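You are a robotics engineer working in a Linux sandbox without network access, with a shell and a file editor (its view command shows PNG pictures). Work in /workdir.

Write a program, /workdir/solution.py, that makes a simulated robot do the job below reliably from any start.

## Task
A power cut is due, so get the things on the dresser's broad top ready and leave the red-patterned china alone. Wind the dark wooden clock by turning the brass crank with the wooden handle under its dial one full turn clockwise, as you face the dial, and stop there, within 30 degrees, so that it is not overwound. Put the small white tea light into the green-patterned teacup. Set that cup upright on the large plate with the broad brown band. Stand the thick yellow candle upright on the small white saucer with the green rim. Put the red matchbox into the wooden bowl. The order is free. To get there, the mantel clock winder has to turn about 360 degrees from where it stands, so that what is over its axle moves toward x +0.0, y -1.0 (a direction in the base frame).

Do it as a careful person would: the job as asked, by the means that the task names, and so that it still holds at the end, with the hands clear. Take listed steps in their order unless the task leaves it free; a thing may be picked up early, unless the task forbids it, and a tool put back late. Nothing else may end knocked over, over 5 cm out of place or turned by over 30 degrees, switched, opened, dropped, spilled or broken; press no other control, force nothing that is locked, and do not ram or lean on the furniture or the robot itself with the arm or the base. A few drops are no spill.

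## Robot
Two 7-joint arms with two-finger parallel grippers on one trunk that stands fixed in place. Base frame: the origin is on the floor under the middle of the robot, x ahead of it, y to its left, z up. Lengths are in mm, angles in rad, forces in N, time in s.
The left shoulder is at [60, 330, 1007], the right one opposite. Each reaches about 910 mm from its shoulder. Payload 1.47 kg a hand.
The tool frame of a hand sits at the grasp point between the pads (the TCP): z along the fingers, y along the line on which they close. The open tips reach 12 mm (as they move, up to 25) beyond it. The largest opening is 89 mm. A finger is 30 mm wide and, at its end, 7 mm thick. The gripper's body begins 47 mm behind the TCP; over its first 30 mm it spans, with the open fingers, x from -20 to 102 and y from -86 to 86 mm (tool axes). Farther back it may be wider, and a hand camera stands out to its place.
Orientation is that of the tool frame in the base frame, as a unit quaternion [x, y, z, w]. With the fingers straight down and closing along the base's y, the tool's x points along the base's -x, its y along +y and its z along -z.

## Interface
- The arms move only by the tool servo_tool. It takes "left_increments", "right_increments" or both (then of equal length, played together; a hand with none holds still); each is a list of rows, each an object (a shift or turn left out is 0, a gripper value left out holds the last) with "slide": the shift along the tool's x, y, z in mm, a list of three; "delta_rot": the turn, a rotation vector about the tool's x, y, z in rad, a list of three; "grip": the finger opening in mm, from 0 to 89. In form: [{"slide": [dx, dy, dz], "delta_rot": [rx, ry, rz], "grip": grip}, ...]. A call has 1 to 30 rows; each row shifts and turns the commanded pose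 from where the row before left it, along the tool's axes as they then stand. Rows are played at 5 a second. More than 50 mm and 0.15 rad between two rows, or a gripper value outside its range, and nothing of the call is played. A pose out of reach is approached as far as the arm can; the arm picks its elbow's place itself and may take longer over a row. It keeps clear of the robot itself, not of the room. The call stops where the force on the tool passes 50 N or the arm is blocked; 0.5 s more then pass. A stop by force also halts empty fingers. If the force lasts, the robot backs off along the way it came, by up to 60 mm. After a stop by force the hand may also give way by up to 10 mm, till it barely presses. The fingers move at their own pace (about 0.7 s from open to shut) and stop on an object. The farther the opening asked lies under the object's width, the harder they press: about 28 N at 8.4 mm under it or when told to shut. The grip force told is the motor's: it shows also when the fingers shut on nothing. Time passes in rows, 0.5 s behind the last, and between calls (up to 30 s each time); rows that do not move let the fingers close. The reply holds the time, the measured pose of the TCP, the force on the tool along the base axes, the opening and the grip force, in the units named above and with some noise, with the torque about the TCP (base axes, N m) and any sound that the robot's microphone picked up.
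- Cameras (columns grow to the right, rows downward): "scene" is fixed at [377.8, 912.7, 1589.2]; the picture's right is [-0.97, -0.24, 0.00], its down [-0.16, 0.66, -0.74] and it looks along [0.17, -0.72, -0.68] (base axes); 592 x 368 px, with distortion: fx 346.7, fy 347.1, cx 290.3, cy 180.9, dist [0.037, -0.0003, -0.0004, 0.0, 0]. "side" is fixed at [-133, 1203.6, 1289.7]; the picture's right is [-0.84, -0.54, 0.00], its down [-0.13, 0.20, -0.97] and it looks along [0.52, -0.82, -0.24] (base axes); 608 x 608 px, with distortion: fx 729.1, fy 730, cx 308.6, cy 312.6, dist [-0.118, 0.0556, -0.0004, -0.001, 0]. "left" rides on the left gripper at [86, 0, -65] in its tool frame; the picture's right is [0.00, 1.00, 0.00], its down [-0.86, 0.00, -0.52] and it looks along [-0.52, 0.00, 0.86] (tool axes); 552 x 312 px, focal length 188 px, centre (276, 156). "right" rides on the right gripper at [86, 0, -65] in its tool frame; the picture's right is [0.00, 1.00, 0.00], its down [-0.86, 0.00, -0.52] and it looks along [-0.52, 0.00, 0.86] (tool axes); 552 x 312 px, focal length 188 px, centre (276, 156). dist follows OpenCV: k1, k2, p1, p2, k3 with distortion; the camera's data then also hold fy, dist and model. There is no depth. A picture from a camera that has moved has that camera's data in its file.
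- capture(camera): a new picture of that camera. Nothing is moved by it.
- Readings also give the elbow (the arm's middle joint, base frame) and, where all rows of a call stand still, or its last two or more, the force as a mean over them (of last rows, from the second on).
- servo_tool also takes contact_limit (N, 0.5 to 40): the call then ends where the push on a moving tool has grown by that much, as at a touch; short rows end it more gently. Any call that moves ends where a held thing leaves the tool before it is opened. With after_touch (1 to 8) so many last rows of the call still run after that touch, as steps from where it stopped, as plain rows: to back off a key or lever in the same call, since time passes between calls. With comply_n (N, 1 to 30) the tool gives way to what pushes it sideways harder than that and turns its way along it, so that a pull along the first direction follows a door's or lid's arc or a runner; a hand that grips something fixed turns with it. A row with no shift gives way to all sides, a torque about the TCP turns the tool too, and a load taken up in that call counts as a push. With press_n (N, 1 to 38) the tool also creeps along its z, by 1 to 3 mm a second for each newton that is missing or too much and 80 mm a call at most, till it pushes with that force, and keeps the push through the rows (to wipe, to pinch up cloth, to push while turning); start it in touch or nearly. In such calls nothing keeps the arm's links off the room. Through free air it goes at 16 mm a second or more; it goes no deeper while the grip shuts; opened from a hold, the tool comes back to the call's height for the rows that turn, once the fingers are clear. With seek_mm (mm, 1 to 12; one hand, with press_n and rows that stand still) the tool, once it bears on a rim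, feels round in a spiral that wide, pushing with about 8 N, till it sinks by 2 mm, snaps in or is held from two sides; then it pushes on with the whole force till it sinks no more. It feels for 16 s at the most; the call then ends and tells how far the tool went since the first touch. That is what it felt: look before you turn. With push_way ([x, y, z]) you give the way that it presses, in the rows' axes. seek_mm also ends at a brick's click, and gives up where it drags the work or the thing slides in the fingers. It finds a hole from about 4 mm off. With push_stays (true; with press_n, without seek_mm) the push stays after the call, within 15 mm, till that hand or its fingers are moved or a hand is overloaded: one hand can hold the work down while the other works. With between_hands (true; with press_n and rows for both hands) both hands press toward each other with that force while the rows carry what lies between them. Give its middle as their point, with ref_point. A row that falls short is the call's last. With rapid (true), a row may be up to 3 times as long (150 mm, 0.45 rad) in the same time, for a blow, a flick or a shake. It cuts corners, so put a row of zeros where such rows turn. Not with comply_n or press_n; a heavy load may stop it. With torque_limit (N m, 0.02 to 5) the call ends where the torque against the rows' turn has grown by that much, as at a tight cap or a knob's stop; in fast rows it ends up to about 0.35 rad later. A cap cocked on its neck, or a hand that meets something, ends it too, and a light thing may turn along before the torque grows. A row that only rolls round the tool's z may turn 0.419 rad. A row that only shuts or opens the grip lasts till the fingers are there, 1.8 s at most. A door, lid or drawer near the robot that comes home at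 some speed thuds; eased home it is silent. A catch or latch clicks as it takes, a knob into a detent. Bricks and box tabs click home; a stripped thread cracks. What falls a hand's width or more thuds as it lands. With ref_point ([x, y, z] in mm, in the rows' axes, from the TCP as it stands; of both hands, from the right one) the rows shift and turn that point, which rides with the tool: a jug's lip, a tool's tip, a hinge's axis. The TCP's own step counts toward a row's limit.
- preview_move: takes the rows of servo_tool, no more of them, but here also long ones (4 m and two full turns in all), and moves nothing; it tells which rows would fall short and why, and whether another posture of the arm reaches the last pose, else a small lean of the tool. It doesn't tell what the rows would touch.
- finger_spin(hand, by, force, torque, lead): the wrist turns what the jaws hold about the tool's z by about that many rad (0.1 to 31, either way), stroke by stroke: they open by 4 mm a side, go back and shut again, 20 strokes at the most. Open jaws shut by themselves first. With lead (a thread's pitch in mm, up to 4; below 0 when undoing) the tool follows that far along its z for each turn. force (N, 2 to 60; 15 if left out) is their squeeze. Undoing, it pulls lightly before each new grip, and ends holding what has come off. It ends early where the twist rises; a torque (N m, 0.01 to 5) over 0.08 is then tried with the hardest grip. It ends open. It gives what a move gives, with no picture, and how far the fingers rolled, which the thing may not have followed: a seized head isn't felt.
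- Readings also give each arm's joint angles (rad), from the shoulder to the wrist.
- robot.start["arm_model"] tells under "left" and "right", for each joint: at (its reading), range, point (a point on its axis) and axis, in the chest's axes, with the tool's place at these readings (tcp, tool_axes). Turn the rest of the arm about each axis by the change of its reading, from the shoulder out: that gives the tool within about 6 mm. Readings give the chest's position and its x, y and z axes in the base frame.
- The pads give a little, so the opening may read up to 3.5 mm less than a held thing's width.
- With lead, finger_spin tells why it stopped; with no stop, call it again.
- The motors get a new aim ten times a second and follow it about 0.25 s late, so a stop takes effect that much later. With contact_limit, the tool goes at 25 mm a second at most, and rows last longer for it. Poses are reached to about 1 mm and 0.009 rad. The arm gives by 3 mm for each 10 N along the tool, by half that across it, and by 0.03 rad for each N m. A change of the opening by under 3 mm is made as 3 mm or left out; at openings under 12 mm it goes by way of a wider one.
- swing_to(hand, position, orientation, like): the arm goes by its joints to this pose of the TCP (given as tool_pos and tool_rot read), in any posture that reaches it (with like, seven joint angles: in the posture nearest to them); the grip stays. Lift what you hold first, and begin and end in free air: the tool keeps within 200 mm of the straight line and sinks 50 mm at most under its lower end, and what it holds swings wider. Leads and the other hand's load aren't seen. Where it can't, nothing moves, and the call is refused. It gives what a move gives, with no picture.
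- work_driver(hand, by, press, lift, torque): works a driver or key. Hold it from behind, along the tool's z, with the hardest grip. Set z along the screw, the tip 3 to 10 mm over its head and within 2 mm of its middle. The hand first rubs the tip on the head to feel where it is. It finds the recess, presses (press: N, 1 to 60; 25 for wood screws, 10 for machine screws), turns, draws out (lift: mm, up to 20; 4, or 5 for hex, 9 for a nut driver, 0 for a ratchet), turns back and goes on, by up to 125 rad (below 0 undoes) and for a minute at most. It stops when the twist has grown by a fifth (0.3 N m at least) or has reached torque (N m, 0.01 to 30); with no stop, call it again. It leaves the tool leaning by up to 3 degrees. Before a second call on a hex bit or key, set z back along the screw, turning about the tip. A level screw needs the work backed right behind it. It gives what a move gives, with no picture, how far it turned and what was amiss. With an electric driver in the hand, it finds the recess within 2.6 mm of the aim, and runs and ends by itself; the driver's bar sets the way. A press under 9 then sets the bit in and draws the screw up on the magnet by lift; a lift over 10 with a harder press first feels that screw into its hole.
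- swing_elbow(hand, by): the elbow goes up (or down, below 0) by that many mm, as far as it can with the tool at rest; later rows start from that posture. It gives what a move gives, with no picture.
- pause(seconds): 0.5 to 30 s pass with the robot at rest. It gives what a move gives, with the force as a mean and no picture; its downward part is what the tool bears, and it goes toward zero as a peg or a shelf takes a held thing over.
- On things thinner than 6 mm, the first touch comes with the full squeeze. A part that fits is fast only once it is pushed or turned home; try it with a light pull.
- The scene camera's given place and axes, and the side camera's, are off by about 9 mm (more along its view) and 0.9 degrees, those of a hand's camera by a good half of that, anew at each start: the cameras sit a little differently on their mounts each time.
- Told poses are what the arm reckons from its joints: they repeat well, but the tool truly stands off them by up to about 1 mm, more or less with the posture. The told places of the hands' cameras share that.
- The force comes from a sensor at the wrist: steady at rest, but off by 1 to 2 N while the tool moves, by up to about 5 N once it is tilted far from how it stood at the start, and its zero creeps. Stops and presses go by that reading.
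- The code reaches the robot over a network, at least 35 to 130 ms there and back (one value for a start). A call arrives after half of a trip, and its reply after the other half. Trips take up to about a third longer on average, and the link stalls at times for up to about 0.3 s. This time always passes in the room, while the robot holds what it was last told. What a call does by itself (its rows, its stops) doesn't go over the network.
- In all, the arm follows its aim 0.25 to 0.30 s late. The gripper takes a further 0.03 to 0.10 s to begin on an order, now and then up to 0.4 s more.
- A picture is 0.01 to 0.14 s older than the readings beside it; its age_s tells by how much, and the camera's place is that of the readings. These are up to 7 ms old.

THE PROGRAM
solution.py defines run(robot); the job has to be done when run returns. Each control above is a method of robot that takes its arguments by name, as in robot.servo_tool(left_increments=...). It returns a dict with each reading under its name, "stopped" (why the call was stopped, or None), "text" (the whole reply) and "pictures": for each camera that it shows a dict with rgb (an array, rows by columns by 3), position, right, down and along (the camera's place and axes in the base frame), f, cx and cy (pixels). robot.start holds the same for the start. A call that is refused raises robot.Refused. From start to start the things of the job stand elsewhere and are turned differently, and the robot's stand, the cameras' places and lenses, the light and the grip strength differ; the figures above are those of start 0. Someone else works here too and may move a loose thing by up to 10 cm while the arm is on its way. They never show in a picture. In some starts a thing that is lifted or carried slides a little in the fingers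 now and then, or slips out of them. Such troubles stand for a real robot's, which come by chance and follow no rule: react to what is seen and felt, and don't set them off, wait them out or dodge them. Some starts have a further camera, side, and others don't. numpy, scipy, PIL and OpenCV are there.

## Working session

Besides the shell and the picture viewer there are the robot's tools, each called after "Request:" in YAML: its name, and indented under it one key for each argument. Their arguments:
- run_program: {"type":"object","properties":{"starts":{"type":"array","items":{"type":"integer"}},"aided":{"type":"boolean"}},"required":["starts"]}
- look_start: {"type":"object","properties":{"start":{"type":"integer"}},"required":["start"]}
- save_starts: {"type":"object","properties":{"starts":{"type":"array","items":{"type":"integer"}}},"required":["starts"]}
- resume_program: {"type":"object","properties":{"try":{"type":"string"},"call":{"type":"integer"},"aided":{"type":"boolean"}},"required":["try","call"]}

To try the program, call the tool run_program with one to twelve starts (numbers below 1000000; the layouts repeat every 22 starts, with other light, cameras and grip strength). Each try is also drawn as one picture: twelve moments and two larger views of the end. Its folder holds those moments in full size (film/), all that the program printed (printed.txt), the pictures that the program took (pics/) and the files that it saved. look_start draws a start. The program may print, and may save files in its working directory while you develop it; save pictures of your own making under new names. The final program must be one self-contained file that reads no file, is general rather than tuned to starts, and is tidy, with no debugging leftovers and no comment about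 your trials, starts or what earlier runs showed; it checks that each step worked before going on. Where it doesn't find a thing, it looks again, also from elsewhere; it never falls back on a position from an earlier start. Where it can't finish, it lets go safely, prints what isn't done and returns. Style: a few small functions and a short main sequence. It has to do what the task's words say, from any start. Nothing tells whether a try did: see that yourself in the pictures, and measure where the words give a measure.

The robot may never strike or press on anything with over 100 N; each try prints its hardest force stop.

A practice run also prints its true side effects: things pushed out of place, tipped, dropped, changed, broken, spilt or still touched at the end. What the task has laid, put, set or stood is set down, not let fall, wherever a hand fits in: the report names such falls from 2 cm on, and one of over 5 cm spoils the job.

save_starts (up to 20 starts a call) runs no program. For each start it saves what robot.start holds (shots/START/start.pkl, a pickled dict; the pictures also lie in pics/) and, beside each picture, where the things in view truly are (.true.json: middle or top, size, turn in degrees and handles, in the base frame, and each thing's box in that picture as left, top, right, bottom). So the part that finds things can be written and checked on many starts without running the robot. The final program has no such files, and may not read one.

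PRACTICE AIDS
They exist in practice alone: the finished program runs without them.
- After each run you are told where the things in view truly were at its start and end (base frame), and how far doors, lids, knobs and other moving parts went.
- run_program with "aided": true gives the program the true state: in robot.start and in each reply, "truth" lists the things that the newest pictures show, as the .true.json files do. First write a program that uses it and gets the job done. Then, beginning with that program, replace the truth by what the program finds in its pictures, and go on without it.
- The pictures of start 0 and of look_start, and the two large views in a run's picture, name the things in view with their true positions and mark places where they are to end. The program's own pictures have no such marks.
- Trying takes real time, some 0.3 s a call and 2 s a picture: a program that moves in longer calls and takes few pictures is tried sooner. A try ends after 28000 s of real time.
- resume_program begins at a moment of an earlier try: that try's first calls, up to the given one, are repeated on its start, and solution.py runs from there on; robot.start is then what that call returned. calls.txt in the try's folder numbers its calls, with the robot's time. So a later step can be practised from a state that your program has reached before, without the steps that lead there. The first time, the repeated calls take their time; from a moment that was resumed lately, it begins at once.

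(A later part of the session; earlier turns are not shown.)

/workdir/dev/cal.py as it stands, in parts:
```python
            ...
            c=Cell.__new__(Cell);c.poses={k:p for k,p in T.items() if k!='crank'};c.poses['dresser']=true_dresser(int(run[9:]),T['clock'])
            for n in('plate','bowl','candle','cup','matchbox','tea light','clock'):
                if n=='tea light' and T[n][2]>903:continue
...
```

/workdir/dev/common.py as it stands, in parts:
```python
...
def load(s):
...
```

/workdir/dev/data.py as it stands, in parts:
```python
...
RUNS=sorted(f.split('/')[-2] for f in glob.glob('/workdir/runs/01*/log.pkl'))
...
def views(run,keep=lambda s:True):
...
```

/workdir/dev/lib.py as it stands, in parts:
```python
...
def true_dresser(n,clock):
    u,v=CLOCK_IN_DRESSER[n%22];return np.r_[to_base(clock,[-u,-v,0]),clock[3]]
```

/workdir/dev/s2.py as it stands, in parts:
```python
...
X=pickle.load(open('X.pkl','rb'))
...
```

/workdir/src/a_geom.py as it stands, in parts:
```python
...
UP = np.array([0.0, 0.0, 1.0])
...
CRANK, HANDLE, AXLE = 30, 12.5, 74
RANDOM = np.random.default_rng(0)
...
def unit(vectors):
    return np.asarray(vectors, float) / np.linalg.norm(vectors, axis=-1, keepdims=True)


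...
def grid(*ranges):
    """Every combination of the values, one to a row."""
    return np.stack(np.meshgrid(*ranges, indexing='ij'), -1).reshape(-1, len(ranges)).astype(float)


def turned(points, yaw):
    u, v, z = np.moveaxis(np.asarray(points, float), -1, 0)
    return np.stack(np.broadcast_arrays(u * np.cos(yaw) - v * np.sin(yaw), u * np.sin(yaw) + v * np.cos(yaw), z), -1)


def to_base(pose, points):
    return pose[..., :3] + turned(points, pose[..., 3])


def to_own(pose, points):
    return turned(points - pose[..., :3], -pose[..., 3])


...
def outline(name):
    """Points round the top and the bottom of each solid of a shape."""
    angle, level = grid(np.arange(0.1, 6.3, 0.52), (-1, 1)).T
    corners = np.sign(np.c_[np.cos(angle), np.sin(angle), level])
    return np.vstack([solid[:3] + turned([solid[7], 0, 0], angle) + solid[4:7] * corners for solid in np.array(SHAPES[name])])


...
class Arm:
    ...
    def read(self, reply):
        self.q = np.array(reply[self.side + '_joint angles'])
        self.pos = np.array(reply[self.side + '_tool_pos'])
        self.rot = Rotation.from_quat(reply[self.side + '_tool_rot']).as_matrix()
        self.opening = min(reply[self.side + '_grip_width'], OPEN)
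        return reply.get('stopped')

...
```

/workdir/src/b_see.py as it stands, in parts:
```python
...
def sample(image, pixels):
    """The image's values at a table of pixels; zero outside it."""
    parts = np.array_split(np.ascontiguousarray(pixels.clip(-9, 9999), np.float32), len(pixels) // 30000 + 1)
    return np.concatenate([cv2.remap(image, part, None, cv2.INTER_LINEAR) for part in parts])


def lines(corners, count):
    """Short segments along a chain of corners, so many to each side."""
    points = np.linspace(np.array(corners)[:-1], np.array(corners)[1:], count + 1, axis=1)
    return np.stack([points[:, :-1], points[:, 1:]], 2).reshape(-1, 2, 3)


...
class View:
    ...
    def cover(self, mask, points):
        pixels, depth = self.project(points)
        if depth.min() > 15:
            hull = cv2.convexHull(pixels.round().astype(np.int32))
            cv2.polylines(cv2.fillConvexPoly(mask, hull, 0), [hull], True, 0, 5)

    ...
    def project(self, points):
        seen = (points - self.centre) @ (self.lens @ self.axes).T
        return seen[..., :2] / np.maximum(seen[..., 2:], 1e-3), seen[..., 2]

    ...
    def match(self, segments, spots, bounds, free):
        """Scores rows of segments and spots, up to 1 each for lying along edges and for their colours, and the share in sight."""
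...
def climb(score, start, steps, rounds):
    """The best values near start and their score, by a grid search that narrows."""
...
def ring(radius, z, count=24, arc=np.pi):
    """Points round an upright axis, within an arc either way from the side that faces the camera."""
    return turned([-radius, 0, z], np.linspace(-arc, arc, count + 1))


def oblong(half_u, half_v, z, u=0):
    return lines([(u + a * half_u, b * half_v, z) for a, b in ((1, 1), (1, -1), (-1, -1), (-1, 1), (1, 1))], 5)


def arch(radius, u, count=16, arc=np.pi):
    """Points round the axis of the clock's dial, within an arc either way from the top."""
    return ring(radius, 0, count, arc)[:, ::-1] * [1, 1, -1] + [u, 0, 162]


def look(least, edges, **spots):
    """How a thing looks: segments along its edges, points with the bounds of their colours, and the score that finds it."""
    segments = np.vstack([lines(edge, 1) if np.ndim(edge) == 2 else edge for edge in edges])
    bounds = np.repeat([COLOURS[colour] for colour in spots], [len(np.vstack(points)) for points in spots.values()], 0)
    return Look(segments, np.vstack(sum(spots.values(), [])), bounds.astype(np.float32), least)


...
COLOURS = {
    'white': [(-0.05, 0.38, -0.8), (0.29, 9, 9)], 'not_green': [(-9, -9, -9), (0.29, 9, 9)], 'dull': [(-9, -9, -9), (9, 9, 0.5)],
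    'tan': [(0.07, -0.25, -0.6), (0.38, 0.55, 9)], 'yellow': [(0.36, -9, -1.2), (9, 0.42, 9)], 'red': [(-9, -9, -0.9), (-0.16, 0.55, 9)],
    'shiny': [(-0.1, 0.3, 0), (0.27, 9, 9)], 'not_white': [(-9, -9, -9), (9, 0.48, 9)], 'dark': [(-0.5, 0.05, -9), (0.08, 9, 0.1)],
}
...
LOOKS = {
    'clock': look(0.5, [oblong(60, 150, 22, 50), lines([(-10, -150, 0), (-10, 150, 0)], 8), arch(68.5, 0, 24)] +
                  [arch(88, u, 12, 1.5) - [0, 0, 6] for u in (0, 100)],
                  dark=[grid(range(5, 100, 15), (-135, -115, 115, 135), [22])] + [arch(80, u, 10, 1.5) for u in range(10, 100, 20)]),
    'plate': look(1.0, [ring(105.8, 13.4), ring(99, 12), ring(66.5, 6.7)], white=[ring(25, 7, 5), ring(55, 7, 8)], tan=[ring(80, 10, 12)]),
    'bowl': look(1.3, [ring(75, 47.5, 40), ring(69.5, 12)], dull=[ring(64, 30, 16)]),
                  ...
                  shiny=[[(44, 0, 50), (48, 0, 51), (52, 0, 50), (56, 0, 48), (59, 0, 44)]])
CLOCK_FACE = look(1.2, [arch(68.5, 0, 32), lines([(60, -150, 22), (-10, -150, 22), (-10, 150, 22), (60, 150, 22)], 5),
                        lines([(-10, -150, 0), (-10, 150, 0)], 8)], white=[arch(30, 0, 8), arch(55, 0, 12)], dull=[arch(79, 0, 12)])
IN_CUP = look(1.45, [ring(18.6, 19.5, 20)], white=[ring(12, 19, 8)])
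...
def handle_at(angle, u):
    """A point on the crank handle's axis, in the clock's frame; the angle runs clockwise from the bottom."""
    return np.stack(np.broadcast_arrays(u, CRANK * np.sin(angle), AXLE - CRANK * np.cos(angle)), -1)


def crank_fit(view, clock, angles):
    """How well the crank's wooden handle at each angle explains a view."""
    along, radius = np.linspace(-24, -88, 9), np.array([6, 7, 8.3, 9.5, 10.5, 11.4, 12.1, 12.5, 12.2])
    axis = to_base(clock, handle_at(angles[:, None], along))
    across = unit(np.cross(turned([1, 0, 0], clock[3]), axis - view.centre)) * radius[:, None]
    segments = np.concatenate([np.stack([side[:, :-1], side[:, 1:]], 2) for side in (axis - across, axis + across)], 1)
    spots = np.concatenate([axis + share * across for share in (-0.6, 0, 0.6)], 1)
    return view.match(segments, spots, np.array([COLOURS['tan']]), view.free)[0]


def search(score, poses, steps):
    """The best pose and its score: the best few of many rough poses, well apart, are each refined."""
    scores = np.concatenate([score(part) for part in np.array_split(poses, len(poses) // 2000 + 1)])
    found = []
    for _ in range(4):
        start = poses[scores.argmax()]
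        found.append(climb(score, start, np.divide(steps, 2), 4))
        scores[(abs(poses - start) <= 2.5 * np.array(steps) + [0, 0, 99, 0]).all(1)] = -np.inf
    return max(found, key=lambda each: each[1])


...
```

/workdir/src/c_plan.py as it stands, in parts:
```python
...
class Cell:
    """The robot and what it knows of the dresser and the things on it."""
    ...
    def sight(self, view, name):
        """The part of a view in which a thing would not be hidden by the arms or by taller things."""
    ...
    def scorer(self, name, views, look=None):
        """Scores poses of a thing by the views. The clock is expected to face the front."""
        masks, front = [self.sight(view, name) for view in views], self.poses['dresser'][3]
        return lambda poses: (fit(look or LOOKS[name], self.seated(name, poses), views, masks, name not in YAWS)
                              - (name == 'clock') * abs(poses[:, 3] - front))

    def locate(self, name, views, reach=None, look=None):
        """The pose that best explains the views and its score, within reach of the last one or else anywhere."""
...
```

View /tmp/a.png

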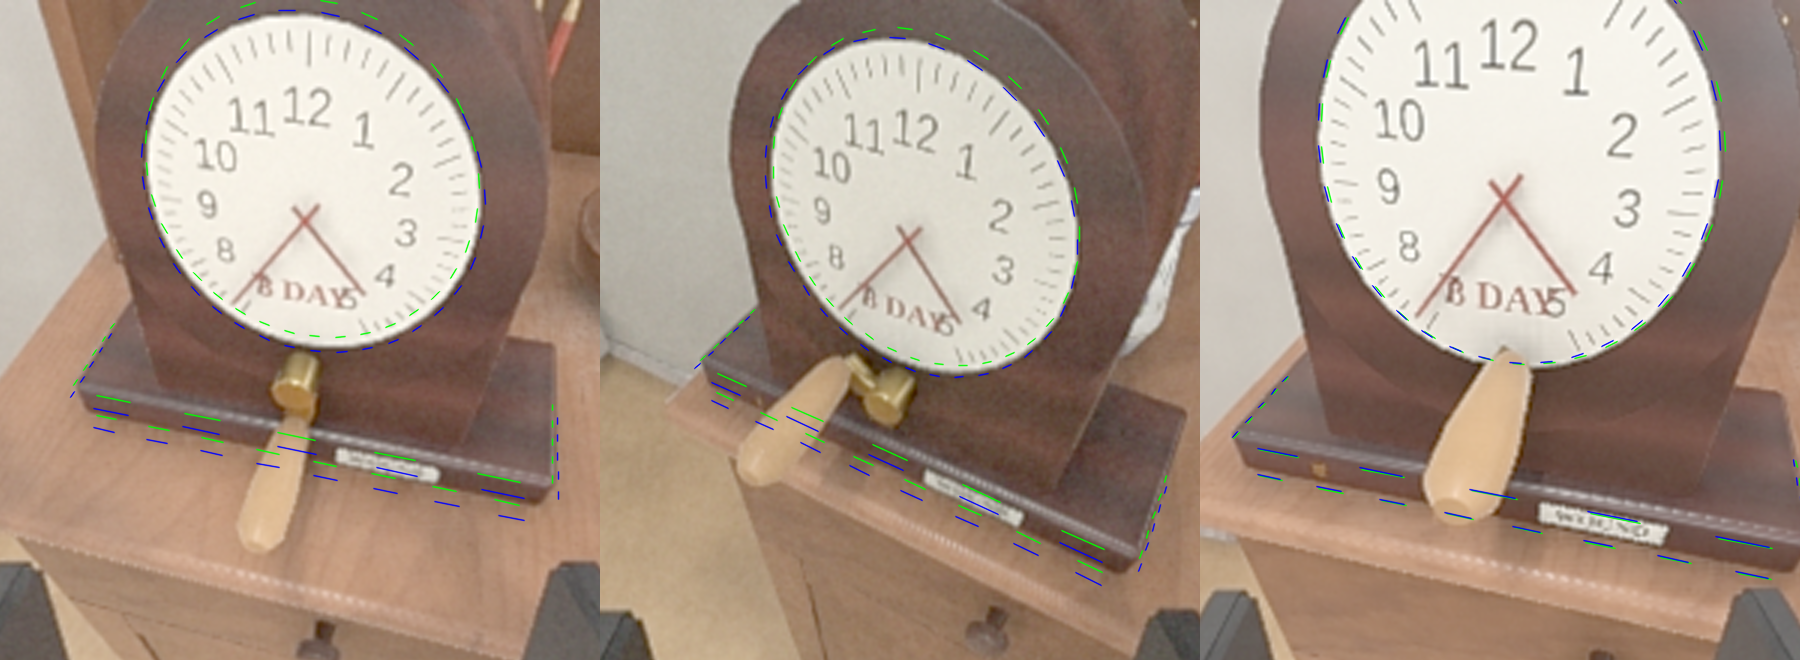

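```bash
cd /workdir/dev; cat >> s2.py <<'E'
CAL=pickle.load(open('cal.pkl','rb')) if os.path.exists('cal.pkl') else {}
def exact(v,run,cam):
    f=f'/workdir/runs/{run}/tilt.pkl'
    if (run,cam) in CAL:
        v.camera.tilt=pickle.load(open(f,'rb'))[cam];x=CAL[run,cam];c,a=v.centre,v.axes
        v.camera=None;v.told=c+x[:3]@a;v.told_axes=Rotation.from_rotvec(x[3:]/300).as_matrix()@a;return True
    if (run,cam) in X:
        x=X[run,cam];c,a=v.centre,v.axes;v.camera=None;v.told=c+x[:3]@a;v.told_axes=Rotation.from_rotvec(x[3:]/300).as_matrix()@a;return True
E
sed -i "s/for n in('plate','bowl','candle','cup','matchbox','tea light','clock')/for n in('plate','bowl','candle','cup','matchbox','tea light')/" cal.py; python cal.py $(cd ../runs; ls -d 012*) >/dev/null
cat > geo.py <<'E'
from s2 import *
V=[]
for run in RUNS:
    for s in views(run,lambda s:s['own'] and not s['held'] and s['i']>0):
        v=s['v'];T=s['T']['clock'];o=to_own(T,v.centre)
        px,d=v.project(T[:3]+90*UP)
        if o[0]<-100 and np.linalg.norm(o)<520 and d>0 and 60<px[0]<490 and 30<px[1]<280 and exact(v,run,s['cam']):
            del v.wood,v.rgb,v.colour;V.append((v,T,run,s['i']))
print(len(V))
def edge(segs,one=None):
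    t=0
    for v,T,*_ in (one or V):
        a,b=np.moveaxis(v.project(to_base(T,segs))[0],2,0);x,y=np.moveaxis(unit(b-a+1e-6),-1,0);e=sample(v.edges,(a+b)/2);m=sample(v.free,(a+b)/2)
        t=t+((e[...,0]*(y*y-x*x)-2*e[...,1]*x*y)*m).mean(1)
    return t/len(one or V)
a=np.linspace(0,2*np.pi,41)
G=grid(np.arange(-14,9,1.),np.arange(152,170,1.),np.arange(63,72,.7))
S=np.stack([G[:,:1]+0*a,G[:,2:]*np.cos(a),G[:,1:2]+G[:,2:]*np.sin(a)],-1);S=np.stack([S[:,:-1],S[:,1:]],2)
sc=edge(S);print('dial',[(G[i].round(1).tolist(),round(sc[i],2)) for i in np.argsort(-sc)[:5]])
G=grid(np.arange(-20,14,1.),np.arange(-4,30,1.));l=np.linspace(-140,140,21)
S=np.stack([G[:,:1]+0*l,0*G[:,:1]+l,G[:,1:]+0*l],-1);S=np.stack([S[:,:-1],S[:,1:]],2);sc=edge(S).reshape(34,34)
print('front z\\u',np.arange(-20,14,2));
for z in range(33,-1,-2):print(z-4,(sc[::2,z]*100).round().astype(int))
for sg in(-1,1):
  G=grid(np.arange(140,160,1.),np.arange(0,30,2.));l=np.linspace(0,100,11)
  S=np.stack([0*G[:,:1]+l,sg*G[:,:1]+0*l,G[:,1:]+0*l],-1);S=np.stack([S[:,:-1],S[:,1:]],2);sc=edge(S);print('side',sg,[(G[i].tolist(),round(sc[i],2)) for i in np.argsort(-sc)[:4]])
E
python geo.py
```

```text
84
dial [([-1.0, 159.0, 69.3], np.float64(0.46)), ([0.0, 159.0, 69.3], np.float64(0.46)), ([-2.0, 160.0, 68.6], np.float64(0.46)), ([-1.0, 160.0, 69.3], np.float64(0.46)), ([-1.0, 159.0, 68.6], np.float64(0.46))]
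front z\u [-20 -18 -16 -14 -12 -10  -8  -6  -4  -2   0   2   4   6   8  10  12]
29 [31 40 46 51 52 46 46 53 56 50 41 36 31 24 17 10  6]
27 [24 33 41 48 53 52 45 48 55 56 49 41 36 31 24 17 10]
25 [22 25 34 43 51 54 51 45 50 56 54 48 41 36 30 24 17]
23 [24 22 25 34 45 52 54 50 46 51 56 53 48 41 35 29 24]
21 [30 24 20 26 36 46 53 53 49 47 52 55 52 48 41 35 29]
19 [36 30 23 20 26 37 47 52 52 49 49 52 53 52 47 40 34]
17 [40 37 30 22 19 27 38 46 51 51 50 50 51 52 51 47 40]
15 [41 42 37 29 19 18 28 38 46 51 51 52 50 50 51 50 46]
13 [39 43 42 37 27 18 19 29 38 46 51 52 52 50 49 50 49]
11 [34 41 45 43 36 24 18 21 30 38 47 51 52 52 50 49 50]
9 [28 36 43 46 43 34 23 19 23 30 39 47 51 52 51 50 49]
7 [24 30 39 45 48 42 31 22 20 23 31 40 48 51 51 51 50]
5 [22 25 32 40 47 48 40 30 22 21 25 32 40 47 50 50 51]
3 [22 23 27 35 42 48 47 38 29 23 21 26 32 40 47 50 49]
1 [21 22 23 29 36 45 49 46 37 28 23 22 27 33 41 47 49]
-1 [20 22 22 24 30 38 47 49 44 37 29 23 23 28 35 42 46]
-3 [18 21 22 23 26 31 41 48 48 43 36 29 24 24 29 35 42]
side -1 [([151.0, 24.0], np.float64(0.41)), ([152.0, 22.0], np.float64(0.41)), ([152.0, 24.0], np.float64(0.4)), ([153.0, 22.0], np.float64(0.4))]
side 1 [([152.0, 24.0], np.float64(0.46)), ([151.0, 26.0], np.float64(0.46)), ([150.0, 26.0], np.float64(0.45)), ([153.0, 24.0], np.float64(0.45))]
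```

```bash
cd /workdir/dev; cat > face2.py <<'E'
from s9 import *
R=[]
for run in RUNS:
    if run<'011':continue
    for s in views(run,lambda s:s['own'] and not s['held'] and s['i']>20):
        v=s['v'];T=s['T'];o=to_own(T['clock'],v.centre);px,d=v.project(T['clock'][:3]+100*UP)
        if not(o[0]<-100 and np.linalg.norm(o)<450 and d>0 and 200<px[0]<350 and 60<px[1]<170):continue
        f=f'/workdir/runs/{run}/tilt.pkl'
        if os.path.exists(f):v.camera.tilt=pickle.load(open(f,'rb'))[s['cam']]
        c=Cell.__new__(Cell);c.poses={k:p for k,p in T.items() if k!='crank'};c.poses['dresser']=true_dresser(int(run[9:]),T['clock'])
        p,sc=c.locate('clock',[v],40,CLOCK_FACE);A=T['crank']+np.arange(-np.pi,np.pi,.02);k=crank_fit(v,p,A)
        R.append([*to_own(T['clock'],p[:3])[:2],sc,np.degrees(A[k.argmax()]-T['crank']),k.max()])
        if abs(np.array(R[-1])[:2]).max()>3.5 or abs(R[-1][3])>6:print(run,s['i'],o.round(),np.round(R[-1],1),round(np.degrees(T['crank'])))
R=np.array(R);print(len(R),'mean',R.mean(0).round(2),'sd',R.std(0).round(2),'min',R.min(0).round(2))
E
python face2.py; cd ..; python - <<'E'
s=open('src/b_see.py').read()
s=s.replace("[u, 0, 162]","[u, 0, 159.5]")
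s=s.replace("""[oblong(60, 150, 22, 50), lines([(-10, -150, 0), (-10, 150, 0)], 8), arch(68.5, 0, 24)] +
                  [arch(88, u, 12, 1.5) - [0, 0, 6] for u in (0, 100)],""","""[oblong(57, 152, 22, 50), lines([(-7, -152, 0), (-7, 152, 0)], 8), arch(69, -1, 24)] +
                  [arch(88, u, 12, 1.5) - 3.5 * UP for u in (0, 100)],""")
s=s.replace("""[arch(68.5, 0, 32), lines([(60, -150, 22), (-10, -150, 22), (-10, 150, 22), (60, 150, 22)], 5),
                        lines([(-10, -150, 0), (-10, 150, 0)], 8)]""","""[arch(69, -1, 32), lines([(60, -152, 22), (-7, -152, 22), (-7, 152, 22), (60, 152, 22)], 5),
                        lines([(-7, -152, 0), (-7, 152, 0)], 8)]""")
open('src/b_see.py','w').write(s)
E
cd dev; python face2.py
```

```text
011_start25 22 [-218. -125.  255.] [-9.3 -5.7  1.6  4.5  1.4] 0
011_start25 106 [-221. -116.  255.] [-9.3 -5.   1.6  4.5  1.4] 0
011_start25 134 [-231. -119.  255.] [-9.8 -5.2  1.6 11.4  1.4] 124
011_start25 152 [-221. -116.  256.] [-8.2 -4.5  1.6  6.8  1.4] 326
012_start30 111 [-214.  -51.  291.] [-10.4  -2.9   1.6   2.2   1.4] 0
012_start30 124 [-224.  -53.  291.] [-3.8 -1.3  1.6 12.5  1.7] 116
012_start30 142 [-219.  -53.  291.] [-9.2 -1.9  1.6 -5.8  1.5] 315
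012_start31 113 [-193.  -92.  296.] [-8.  -1.6  1.6 16.   1.5] 113
012_start31 130 [-272. -137.  288.] [  0.7   0.9   1.6 -32.2   1.7] 312
39 mean [-2.74 -1.06  1.57 -0.03  1.55] sd [3.23 2.   0.05 6.94 0.07] min [-10.39  -5.7    1.38 -32.18   1.39]
011_start14 299 [-218.  117.  257.] [-1.8 -1.8  1.6 12.5  1.7] 78
011_start14 308 [-218.  117.  257.] [-0.3 -3.5  1.7 -0.1  1.6] 281
011_start14 325 [-218.  117.  257.] [-0.8 -4.   1.7  2.2  1.6] 357
011_start25 134 [-231. -119.  255.] [ 1.9 -1.   1.7 22.8  1.7] 124
012_start30 124 [-224.  -53.  291.] [-3.8 -1.3  1.7 12.5  1.7] 116
012_start30 142 [-219.  -53.  291.] [-4.4 -1.3  1.7 -1.2  1.6] 315
012_start31 113 [-193.  -92.  296.] [-1.2  0.9  1.7 22.8  1.6] 113
012_start31 130 [-272. -137.  288.] [  1.3   2.1   1.7 -24.2   1.7] 312
39 mean [ 0.21 -0.44  1.67  0.26  1.59] sd [1.69 1.61 0.05 7.44 0.05] min [ -4.36  -4.01   1.51 -24.16   1.39]
```

```bash
cd /workdir/dev; cat > face3.py <<'E'
from s9 import *
V=[]
for run in RUNS:
    for s in views(run,lambda s:s['own'] and not s['held'] and s['i']>8):
        v=s['v'];T=s['T'];o=to_own(T['clock'],v.centre);px,d=v.project(T['clock'][:3]+100*UP)
        if not(o[0]<-150 and np.linalg.norm(o)<450 and d>0 and 200<px[0]<350 and 60<px[1]<170):continue
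        f=f'/workdir/runs/{run}/tilt.pkl'
        if os.path.exists(f):v.camera.tilt=pickle.load(open(f,'rb'))[s['cam']]
        elif run<'011':exact(v,run,s['cam'])
        c=Cell.__new__(Cell);c.poses={k:p for k,p in T.items() if k!='crank'};c.poses['dresser']=true_dresser(int(run[9:]),T['clock'])
        p,sc=c.locate('clock',[v],20,CLOCK_FACE);V.append((v,p,T['crank'],run,s['i']))
def cf(view, clock, angles,tip,R,n,roots):
    along, radius = np.linspace(-24, -80, 8), np.array([6, 7, 8.3, 9.5, 10.5, 11.4, 12.1, 12.5])
    axis = to_base(clock, handle_at(angles[:, None], along))
    across = unit(np.cross(turned([1, 0, 0], clock[3]), axis - view.centre))
    end=to_base(clock, handle_at(angles[:, None], tip));out=unit(np.cross(across[:,-1:],end-view.centre));t=np.linspace(0,np.pi,n)[:,None]
    cap=end+R*(np.cos(t)*across[:,-1:]+np.sin(t)*out);across=across*radius[:,None]
    segments = np.concatenate([np.stack([side[:, :-1], side[:, 1:]], 2) for side in (axis - across, axis + across,cap)], 1)
    spots = np.concatenate([axis + share * across for share in (-0.6, 0, 0.6)]+[.3*end+.7*cap], 1)
    return view.match(segments, spots, np.array([COLOURS['tan']]), view.free)[0]
def ev(f):
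    E=[];S=[]
    for v,p,a,run,i in V:
        A=a+np.arange(-np.pi,np.pi,.02);k=f(v,p,A);E.append(np.degrees(A[k.argmax()]-a));S.append(k.max())
    E=np.array(E);return 'sd %.1f'%E.std(),np.sort(E)[[0,1,2,-3,-2,-1]].round(),np.mean(S).round(2),np.min(S).round(2)
print(len(V),ev(crank_fit))
for tip in(-74,-77,-80,-83,-86):
  for n in(9,15):print(tip,n,*ev(lambda v,p,A:cf(v,p,A,tip,12.5,n,0)))
E
python face3.py
```

```text
74 ('sd 6.5', array([-24., -22.,  -8.,  13.,  23.,  23.]), np.float64(1.58), np.float64(1.48))
-74 9 sd 7.5 [-36. -24. -23.   9.  23.  24.] 1.42 1.31
-74 15 sd 6.5 [-34. -23. -16.   6.   8.  24.] 1.36 1.24
-77 9 sd 4.4 [-22. -10.  -8.   8.  11.  17.] 1.45 1.34
-77 15 sd 5.7 [-29. -22. -17.   9.  11.  16.] 1.42 1.29
-80 9 sd 4.2 [-22.  -8.  -7.  10.  10.  13.] 1.51 1.36
-80 15 sd 4.0 [-23.  -8.  -7.   7.   7.  11.] 1.49 1.32
-83 9 sd 4.2 [-23.  -8.  -6.   7.  13.  13.] 1.54 1.43
-83 15 sd 3.7 [-22.  -8.  -6.   6.   7.  13.] 1.54 1.36
-86 9 sd 4.7 [-22.  -9.  -6.  11.  11.  15.] 1.55 1.38
-86 15 sd 4.8 [-22.  -9.  -6.  10.  11.  19.] 1.54 1.3
```

```bash
cd /workdir; python - <<'E'
s=open('src/b_see.py').read()
a=s.index("def crank_fit");b=s.index("def search")
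s=s[:a]+'''def crank_fit(view, clock, angles):
    """How well the crank's wooden handle at each angle, its sides and its round end, explains a view."""
    axis = to_base(clock, handle_at(angles[:, None], np.linspace(-24, -83, 8)))
    across, end = unit(np.cross(turned([1, 0, 0], clock[3]), axis - view.centre)), axis[:, -1:]
    arc, side = np.linspace(0, np.pi, 15)[:, None], across * np.linspace(6, HANDLE, 8)[:, None]
    cap = HANDLE * (np.cos(arc) * across[:, -1:] + np.sin(arc) * unit(np.cross(across[:, -1:], end - view.centre)))
    edge = np.concatenate([axis + side, end + cap[:, 1:-1], (axis - side)[:, ::-1]], 1)
    spots = np.concatenate([axis + 0.6 * side, axis, axis - 0.6 * side, end + 0.7 * cap], 1)
    return view.match(np.stack([edge[:, :-1], edge[:, 1:]], 2), spots, np.array([COLOURS['tan']]), view.free)[0]


'''+s[b:]
open('src/b_see.py','w').write(s)
E
cd dev; sed -i '/^for tip in/,$d' face3.py; python face3.py; cat > tl.py <<'E'
from s9 import *
n=sys.argv[1];R=[];F=[]
for run in RUNS:
    f=f'/workdir/runs/{run}/tilt.pkl'
    for s in views(run,lambda s:s['own'] and not s['held'] and 0<s['i']<170):
        v=s['v'];T=s['T']
        if os.path.exists(f):v.camera.tilt=pickle.load(open(f,'rb'))[s['cam']]
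        c=Cell.__new__(Cell);c.poses={k:p for k,p in T.items() if k!='crank'};c.poses['dresser']=true_dresser(int(run[9:]),T['clock'])
        px,d=v.project(T[n][:3]+10*UP);D=np.linalg.norm(T[n][:3]-v.centre)
        if d>0 and 60<px[0]<490 and 30<px[1]<280 and D<600 and (n!='tea light' or T[n][2]<903) and sample(c.sight(v,n),v.project(to_base(T[n],LOOKS[n].segments[:,0])[None])[0]).mean()>.8:
            R.append((D,climb(c.scorer(n,[v]),T[n],(2.5,2.5,0,0),4)[1]))
        if RANDOM.uniform()<.2:
            v.cover(v.free,to_base(T[n],outline(n)*[1.2,1.2,1]));p,sc=c.locate(n,[v]);F.append((np.linalg.norm(p[:3]-v.centre),sc))
R=np.array(R);F=np.array(F)
for a,b in((0,220),(220,360),(360,480),(480,600),(600,2000)):
    r=R[(R[:,0]>a)&(R[:,0]<=b),1];f=F[(F[:,0]>a)&(F[:,0]<=b),1];print(a,b,len(r),np.sort(r)[:6].round(2),np.median(r).round(2) if len(r) else 0,'false',len(f),np.sort(f)[-5:].round(2))
E
python tl.py 'tea light'
```

```text
74 ('sd 4.2', array([-26.,  -8.,  -8.,   7.,   7.,  13.]), np.float64(1.51), np.float64(1.32))
0 220 95 [1.4  1.4  1.41 1.41 1.43 1.45] 1.65 false 39 [1.39 1.39 1.4  1.42 1.42]
220 360 8 [1.66 1.67 1.68 1.68 1.68 1.68] 1.68 false 28 [1.37 1.38 1.39 1.39 1.48]
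360 480 38 [1.59 1.59 1.61 1.62 1.63 1.64] 1.7 false 28 [1.41 1.41 1.42 1.44 1.48]
480 600 12 [1.63 1.64 1.64 1.66 1.67 1.67] 1.67 false 18 [1.4  1.42 1.43 1.44 1.47]
600 2000 0 [] 0 false 7 [1.32 1.33 1.36 1.39 1.45]
```

```bash
cd /workdir/dev; for n in cup candle; do echo $n; python tl.py $n; done > /tmp/o1 & cd /workdir/dev; for n in saucer matchbox; do echo $n; python tl.py $n; done > /tmp/o2; wait; cat /tmp/o1 /tmp/o2
```

```text
Still running in the background as job /tmp/bash_jobs.1000/2cf3a3c4dd94 (pid 4703).
```

```bash
cat /tmp/o1 /tmp/o2
```

```text
cup
0 220 78 [1.42 1.47 1.48 1.49 1.49 1.49] 1.58 false 37 [1.45 1.45 1.51 1.51 1.53]
220 360 32 [1.39 1.4  1.45 1.45 1.48 1.49] 1.56 false 39 [1.38 1.4  1.41 1.45 1.58]
360 480 46 [1.54 1.54 1.55 1.56 1.56 1.57] 1.64 false 22 [1.46 1.46 1.46 1.46 1.49]
480 600 34 [1.47 1.48 1.49 1.49 1.5  1.51] 1.58 false 13 [1.29 1.32 1.37 1.41 1.43]
600 2000 0 [] 0 false 9 [1.25 1.26 1.29 1.33 1.37]
candle
0 220 42 [1.41 1.43 1.44 1.44 1.45 1.46] 1.55 false 26 [0.31 0.32 0.72 0.75 0.79]
220 360 37 [1.37 1.37 1.4  1.41 1.42 1.42] 1.53 false 38 [0.32 0.33 0.34 0.36 0.37]
360 480 33 [1.44 1.45 1.47 1.5  1.51 1.51] 1.59 false 32 [0.74 0.74 0.75 0.75 0.77]
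480 600 30 [1.4  1.49 1.5  1.5  1.54 1.55] 1.59 false 13 [0.33 0.38 0.42 0.45 0.45]
600 2000 0 [] 0 false 11 [0.43 0.44 0.45 0.52 0.76]
saucer
0 220 0 [] 0 false 13 [1.07 1.08 1.09 1.12 1.16]
220 360 5 [1.68 1.68 1.68 1.69 1.7 ] 1.68 false 33 [1.23 1.23 1.24 1.24 1.33]
360 480 1 [1.68] 1.68 false 30 [1.23 1.24 1.26 1.28 1.28]
480 600 0 [] 0 false 25 [1.14 1.15 1.18 1.18 1.19]
600 2000 0 [] 0 false 19 [1.12 1.13 1.18 1.2  1.24]
matchbox
0 220 103 [1.44 1.44 1.46 1.49 1.51 1.51] 1.63 false 19 [0.94 0.96 1.02 1.04 1.11]
220 360 4 [1.37 1.58 1.72 1.72] 1.65 false 44 [1.16 1.2  1.21 1.3  1.43]
360 480 11 [-0.4  -0.35  1.24  1.26  1.49  1.5 ] 1.5 false 24 [0.74 0.88 0.97 1.14 1.22]
480 600 61 [-0.61 -0.59 -0.51 -0.5  -0.43 -0.32] 1.4 false 18 [0.85 0.89 1.25 1.26 1.36]
600 2000 0 [] 0 false 15 [0.35 0.72 0.8  0.86 1.31]
```

```bash
cd /workdir/dev; cat > cupm.py <<'E'
from s9 import *
import pickle
C=[]
for run in RUNS:
    f=f'/workdir/runs/{run}/tilt.pkl'
    def keep(s):
        T=s['T']
        return s['own'] and s['i']>15 and s['held'] in(None,'tea light') and 45<np.linalg.norm(T['cup'][:3]+[0,0,50]-s['own'].pos)<130 and np.linalg.norm(np.cross(T['cup'][:3]+[0,0,50]-s['own'].pos,s['own'].rot[:,2]))<(25 if s['held'] else 45)
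    for s in views(run,keep):
        v=s['v'];T=s['T']
        if os.path.exists(f):v.camera.tilt=pickle.load(open(f,'rb'))[s['cam']]
        elif run<'011':exact(v,run,s['cam'])
        c=Cell.__new__(Cell);c.poses={k:p for k,p in T.items() if k!='crank' and k!=s['held']};c.poses['dresser']=true_dresser(int(run[9:]),T['clock'])
        del v.wood;v.rgb=v.rgb.astype(np.uint8);C.append((c,v,T['cup'],run,s['i'],s['held']))
def ev(lk,verbose=0):
    R=[]
    for c,v,T,run,i,held in C:
        f=c.scorer('cup',[v],lk);p,t=climb(f,T,(1.5,1.5,0,0),3)
        G=grid(np.arange(-45,46,2.),np.arange(-45,46,2.),[0],[0]);G=G[np.linalg.norm(G,axis=1)>10];k=f(T+G);R.append((bool(held),t,k.max(),t-k.max(),np.linalg.norm((p-T)[:2])))
        if verbose and R[-1][3]<.03:print(run,i,held,np.round(R[-1],2),G[k.argmax()])
    R=np.array(R)
    for h in(1,0):r=R[R[:,0]==h];print('  held' if h else '  free',len(r),'true',np.sort(r[:,1])[:3].round(2),np.median(r[:,1]).round(2),'false',np.sort(r[:,2])[-3:].round(2),'margin',np.sort(r[:,3])[:5].round(2),np.median(r[:,3]).round(2),'err',r[:,4].mean().round(2))
if __name__=='__main__':
  ev(LOOKS['cup'],1)
  for name,lk in dict(
    a=look(1.3,[ring(38.6,56.5,32)],white=[ring(35.5,55,16),ring(18,15,6)],not_green=[ring(40,56,16),ring(43,56,16)]),
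    b=look(1.3,[ring(38.6,56.5,32)],white=[ring(35.5,55,16),ring(31,45,16)],not_green=[ring(41.5,56,16)]),
    c=look(1.3,[ring(38.6,56.5,32),ring(35.5,55.5,32)],white=[ring(35.5,55,16),ring(18,15,6)],not_green=[ring(41.5,56,16)]),
    ).items():print(name);ev(lk)
  out=[]
  for c,v,T,run,i,held in [x for x in C if x[5]][:24:2]+[x for x in C if x[3]=='012_start28' and x[5]][:3]:
    px=v.project(T[:3]+56*UP)[0].astype(int);out.append(cv2.resize(cv2.getRectSubPix(v.rgb,(150,130),(float(px[0]),float(px[1]-20))),None,fx=2.2,fy=2.2,interpolation=cv2.INTER_CUBIC))
  while len(out)%5:out.append(out[0]*0)
  cv2.imwrite('/tmp/a.png',np.vstack([np.hstack(out[i:i+5]) for i in range(0,len(out),5)])[...,::-1])
E
timeout 550 python cupm.py
```

```text
010_start14 139 None [ 0.    1.12  1.44 -0.32  3.2 ] [ -3. -13.   0.   0.]
010_start15 91 None [ 0.    1.27  1.3  -0.03  2.37] [35. 11.  0.  0.]
010_start16 43 tea light [ 1.    1.05  1.13 -0.08  3.75] [31.  7.  0.  0.]
010_start16 50 None [ 0.    0.89  1.31 -0.42  0.53] [13. -1.  0.  0.]
010_start16 77 None [ 0.    0.91  1.43 -0.53  2.02] [15. -5.  0.  0.]
010_start16 91 None [ 0.    0.99  1.36 -0.37  4.14] [ 11. -19.   0.   0.]
010_start20 34 tea light [ 1.    1.33  1.37 -0.04  1.5 ] [ 21. -21.   0.   0.]
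010_start20 41 None [0.   1.48 1.48 0.   3.09] [-5. -9.  0.  0.]
012_start31 79 None [0.   1.42 1.41 0.02 2.19] [ 1. 11.  0.  0.]
  held 20 true [1.05 1.33 1.35] 1.43 false [1.39 1.39 1.4 ] margin [-0.08 -0.04  0.04  0.05  0.05] 0.14 err 1.94
  free 68 true [0.89 0.91 0.99] 1.56 false [1.48 1.48 1.49] margin [-0.53 -0.42 -0.37 -0.32 -0.03] 0.19 err 2.64
a
  held 20 true [1.08 1.31 1.33] 1.43 false [1.35 1.37 1.37] margin [-0.06  0.04  0.06  0.06  0.08] 0.14 err 2.02
  free 68 true [0.99 1.01 1.07] 1.56 false [1.48 1.48 1.49] margin [-0.38 -0.29 -0.28 -0.28 -0.  ] 0.21 err 2.77
b
  held 20 true [1.05 1.33 1.34] 1.43 false [1.39 1.41 1.41] margin [-0.06 -0.04  0.02  0.04  0.05] 0.13 err 1.94
  free 68 true [0.97 0.99 1.05] 1.56 false [1.48 1.48 1.49] margin [-0.46 -0.34 -0.31 -0.29  0.01] 0.19 err 2.67
c
  held 20 true [1.05 1.31 1.33] 1.37 false [1.3  1.31 1.31] margin [-0.01  0.    0.06  0.06  0.07] 0.12 err 2.78
  free 68 true [0.87 0.92 1.01] 1.48 false [1.42 1.45 1.46] margin [-0.51 -0.36 -0.35 -0.15 -0.03] 0.19 err 3.13
```

```bash
cd /workdir/dev; cp /tmp/a.png /tmp/b.png; python s9.py 010,14,139,cup 010,15,91,cup 010,16,43,cup 010,16,50,cup 010,16,77,cup 010,16,91,cup
```

```text
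010_start14 139 cup [1.41] 1.53
010_start15 91 cup [1.48] 1.6
010_start16 43 cup [1.44] 1.51
010_start16 50 cup [1.59] 1.64
010_start16 77 cup [1.47] 1.61
010_start16 91 cup [1.53] 1.6
```

```bash
cd /workdir/dev; sed -i "s/elif run<'011':exact(v,run,s\['cam'\])/elif (run,s['cam']) in X:v.camera.tilt=Rotation.from_rotvec(X[run,s['cam']][3:]\/300).as_matrix()/" cupm.py; timeout 550 python cupm.py
```

```text
012_start31 79 None [0.   1.42 1.41 0.02 2.19] [ 1. 11.  0.  0.]
  held 20 true [1.37 1.4  1.4 ] 1.45 false [1.34 1.39 1.4 ] margin [0.04 0.11 0.11 0.12 0.12] 0.19 err 1.69
  free 68 true [1.42 1.47 1.48] 1.58 false [1.45 1.45 1.46] margin [0.02 0.06 0.09 0.09 0.11] 0.23 err 2.06
a
  held 20 true [1.37 1.4  1.4 ] 1.45 false [1.34 1.37 1.37] margin [0.06 0.08 0.08 0.11 0.12] 0.17 err 1.69
  free 68 true [1.42 1.44 1.44] 1.58 false [1.43 1.44 1.44] margin [0.02 0.08 0.09 0.14 0.14] 0.24 err 2.08
b
  held 20 true [1.37 1.39 1.4 ] 1.45 false [1.36 1.41 1.41] margin [0.02 0.09 0.1  0.1  0.1 ] 0.16 err 1.69
  free 68 true [1.44 1.49 1.49] 1.57 false [1.45 1.46 1.46] margin [0.03 0.09 0.09 0.1  0.12] 0.23 err 2.01
c
  held 20 true [1.33 1.34 1.35] 1.38 false [1.27 1.29 1.31] margin [0.06 0.07 0.08 0.12 0.12] 0.13 err 2.52
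  free 68 true [1.36 1.37 1.39] 1.49 false [1.36 1.38 1.38] margin [-0.    0.06  0.06  0.06  0.07] 0.19 err 2.46
```

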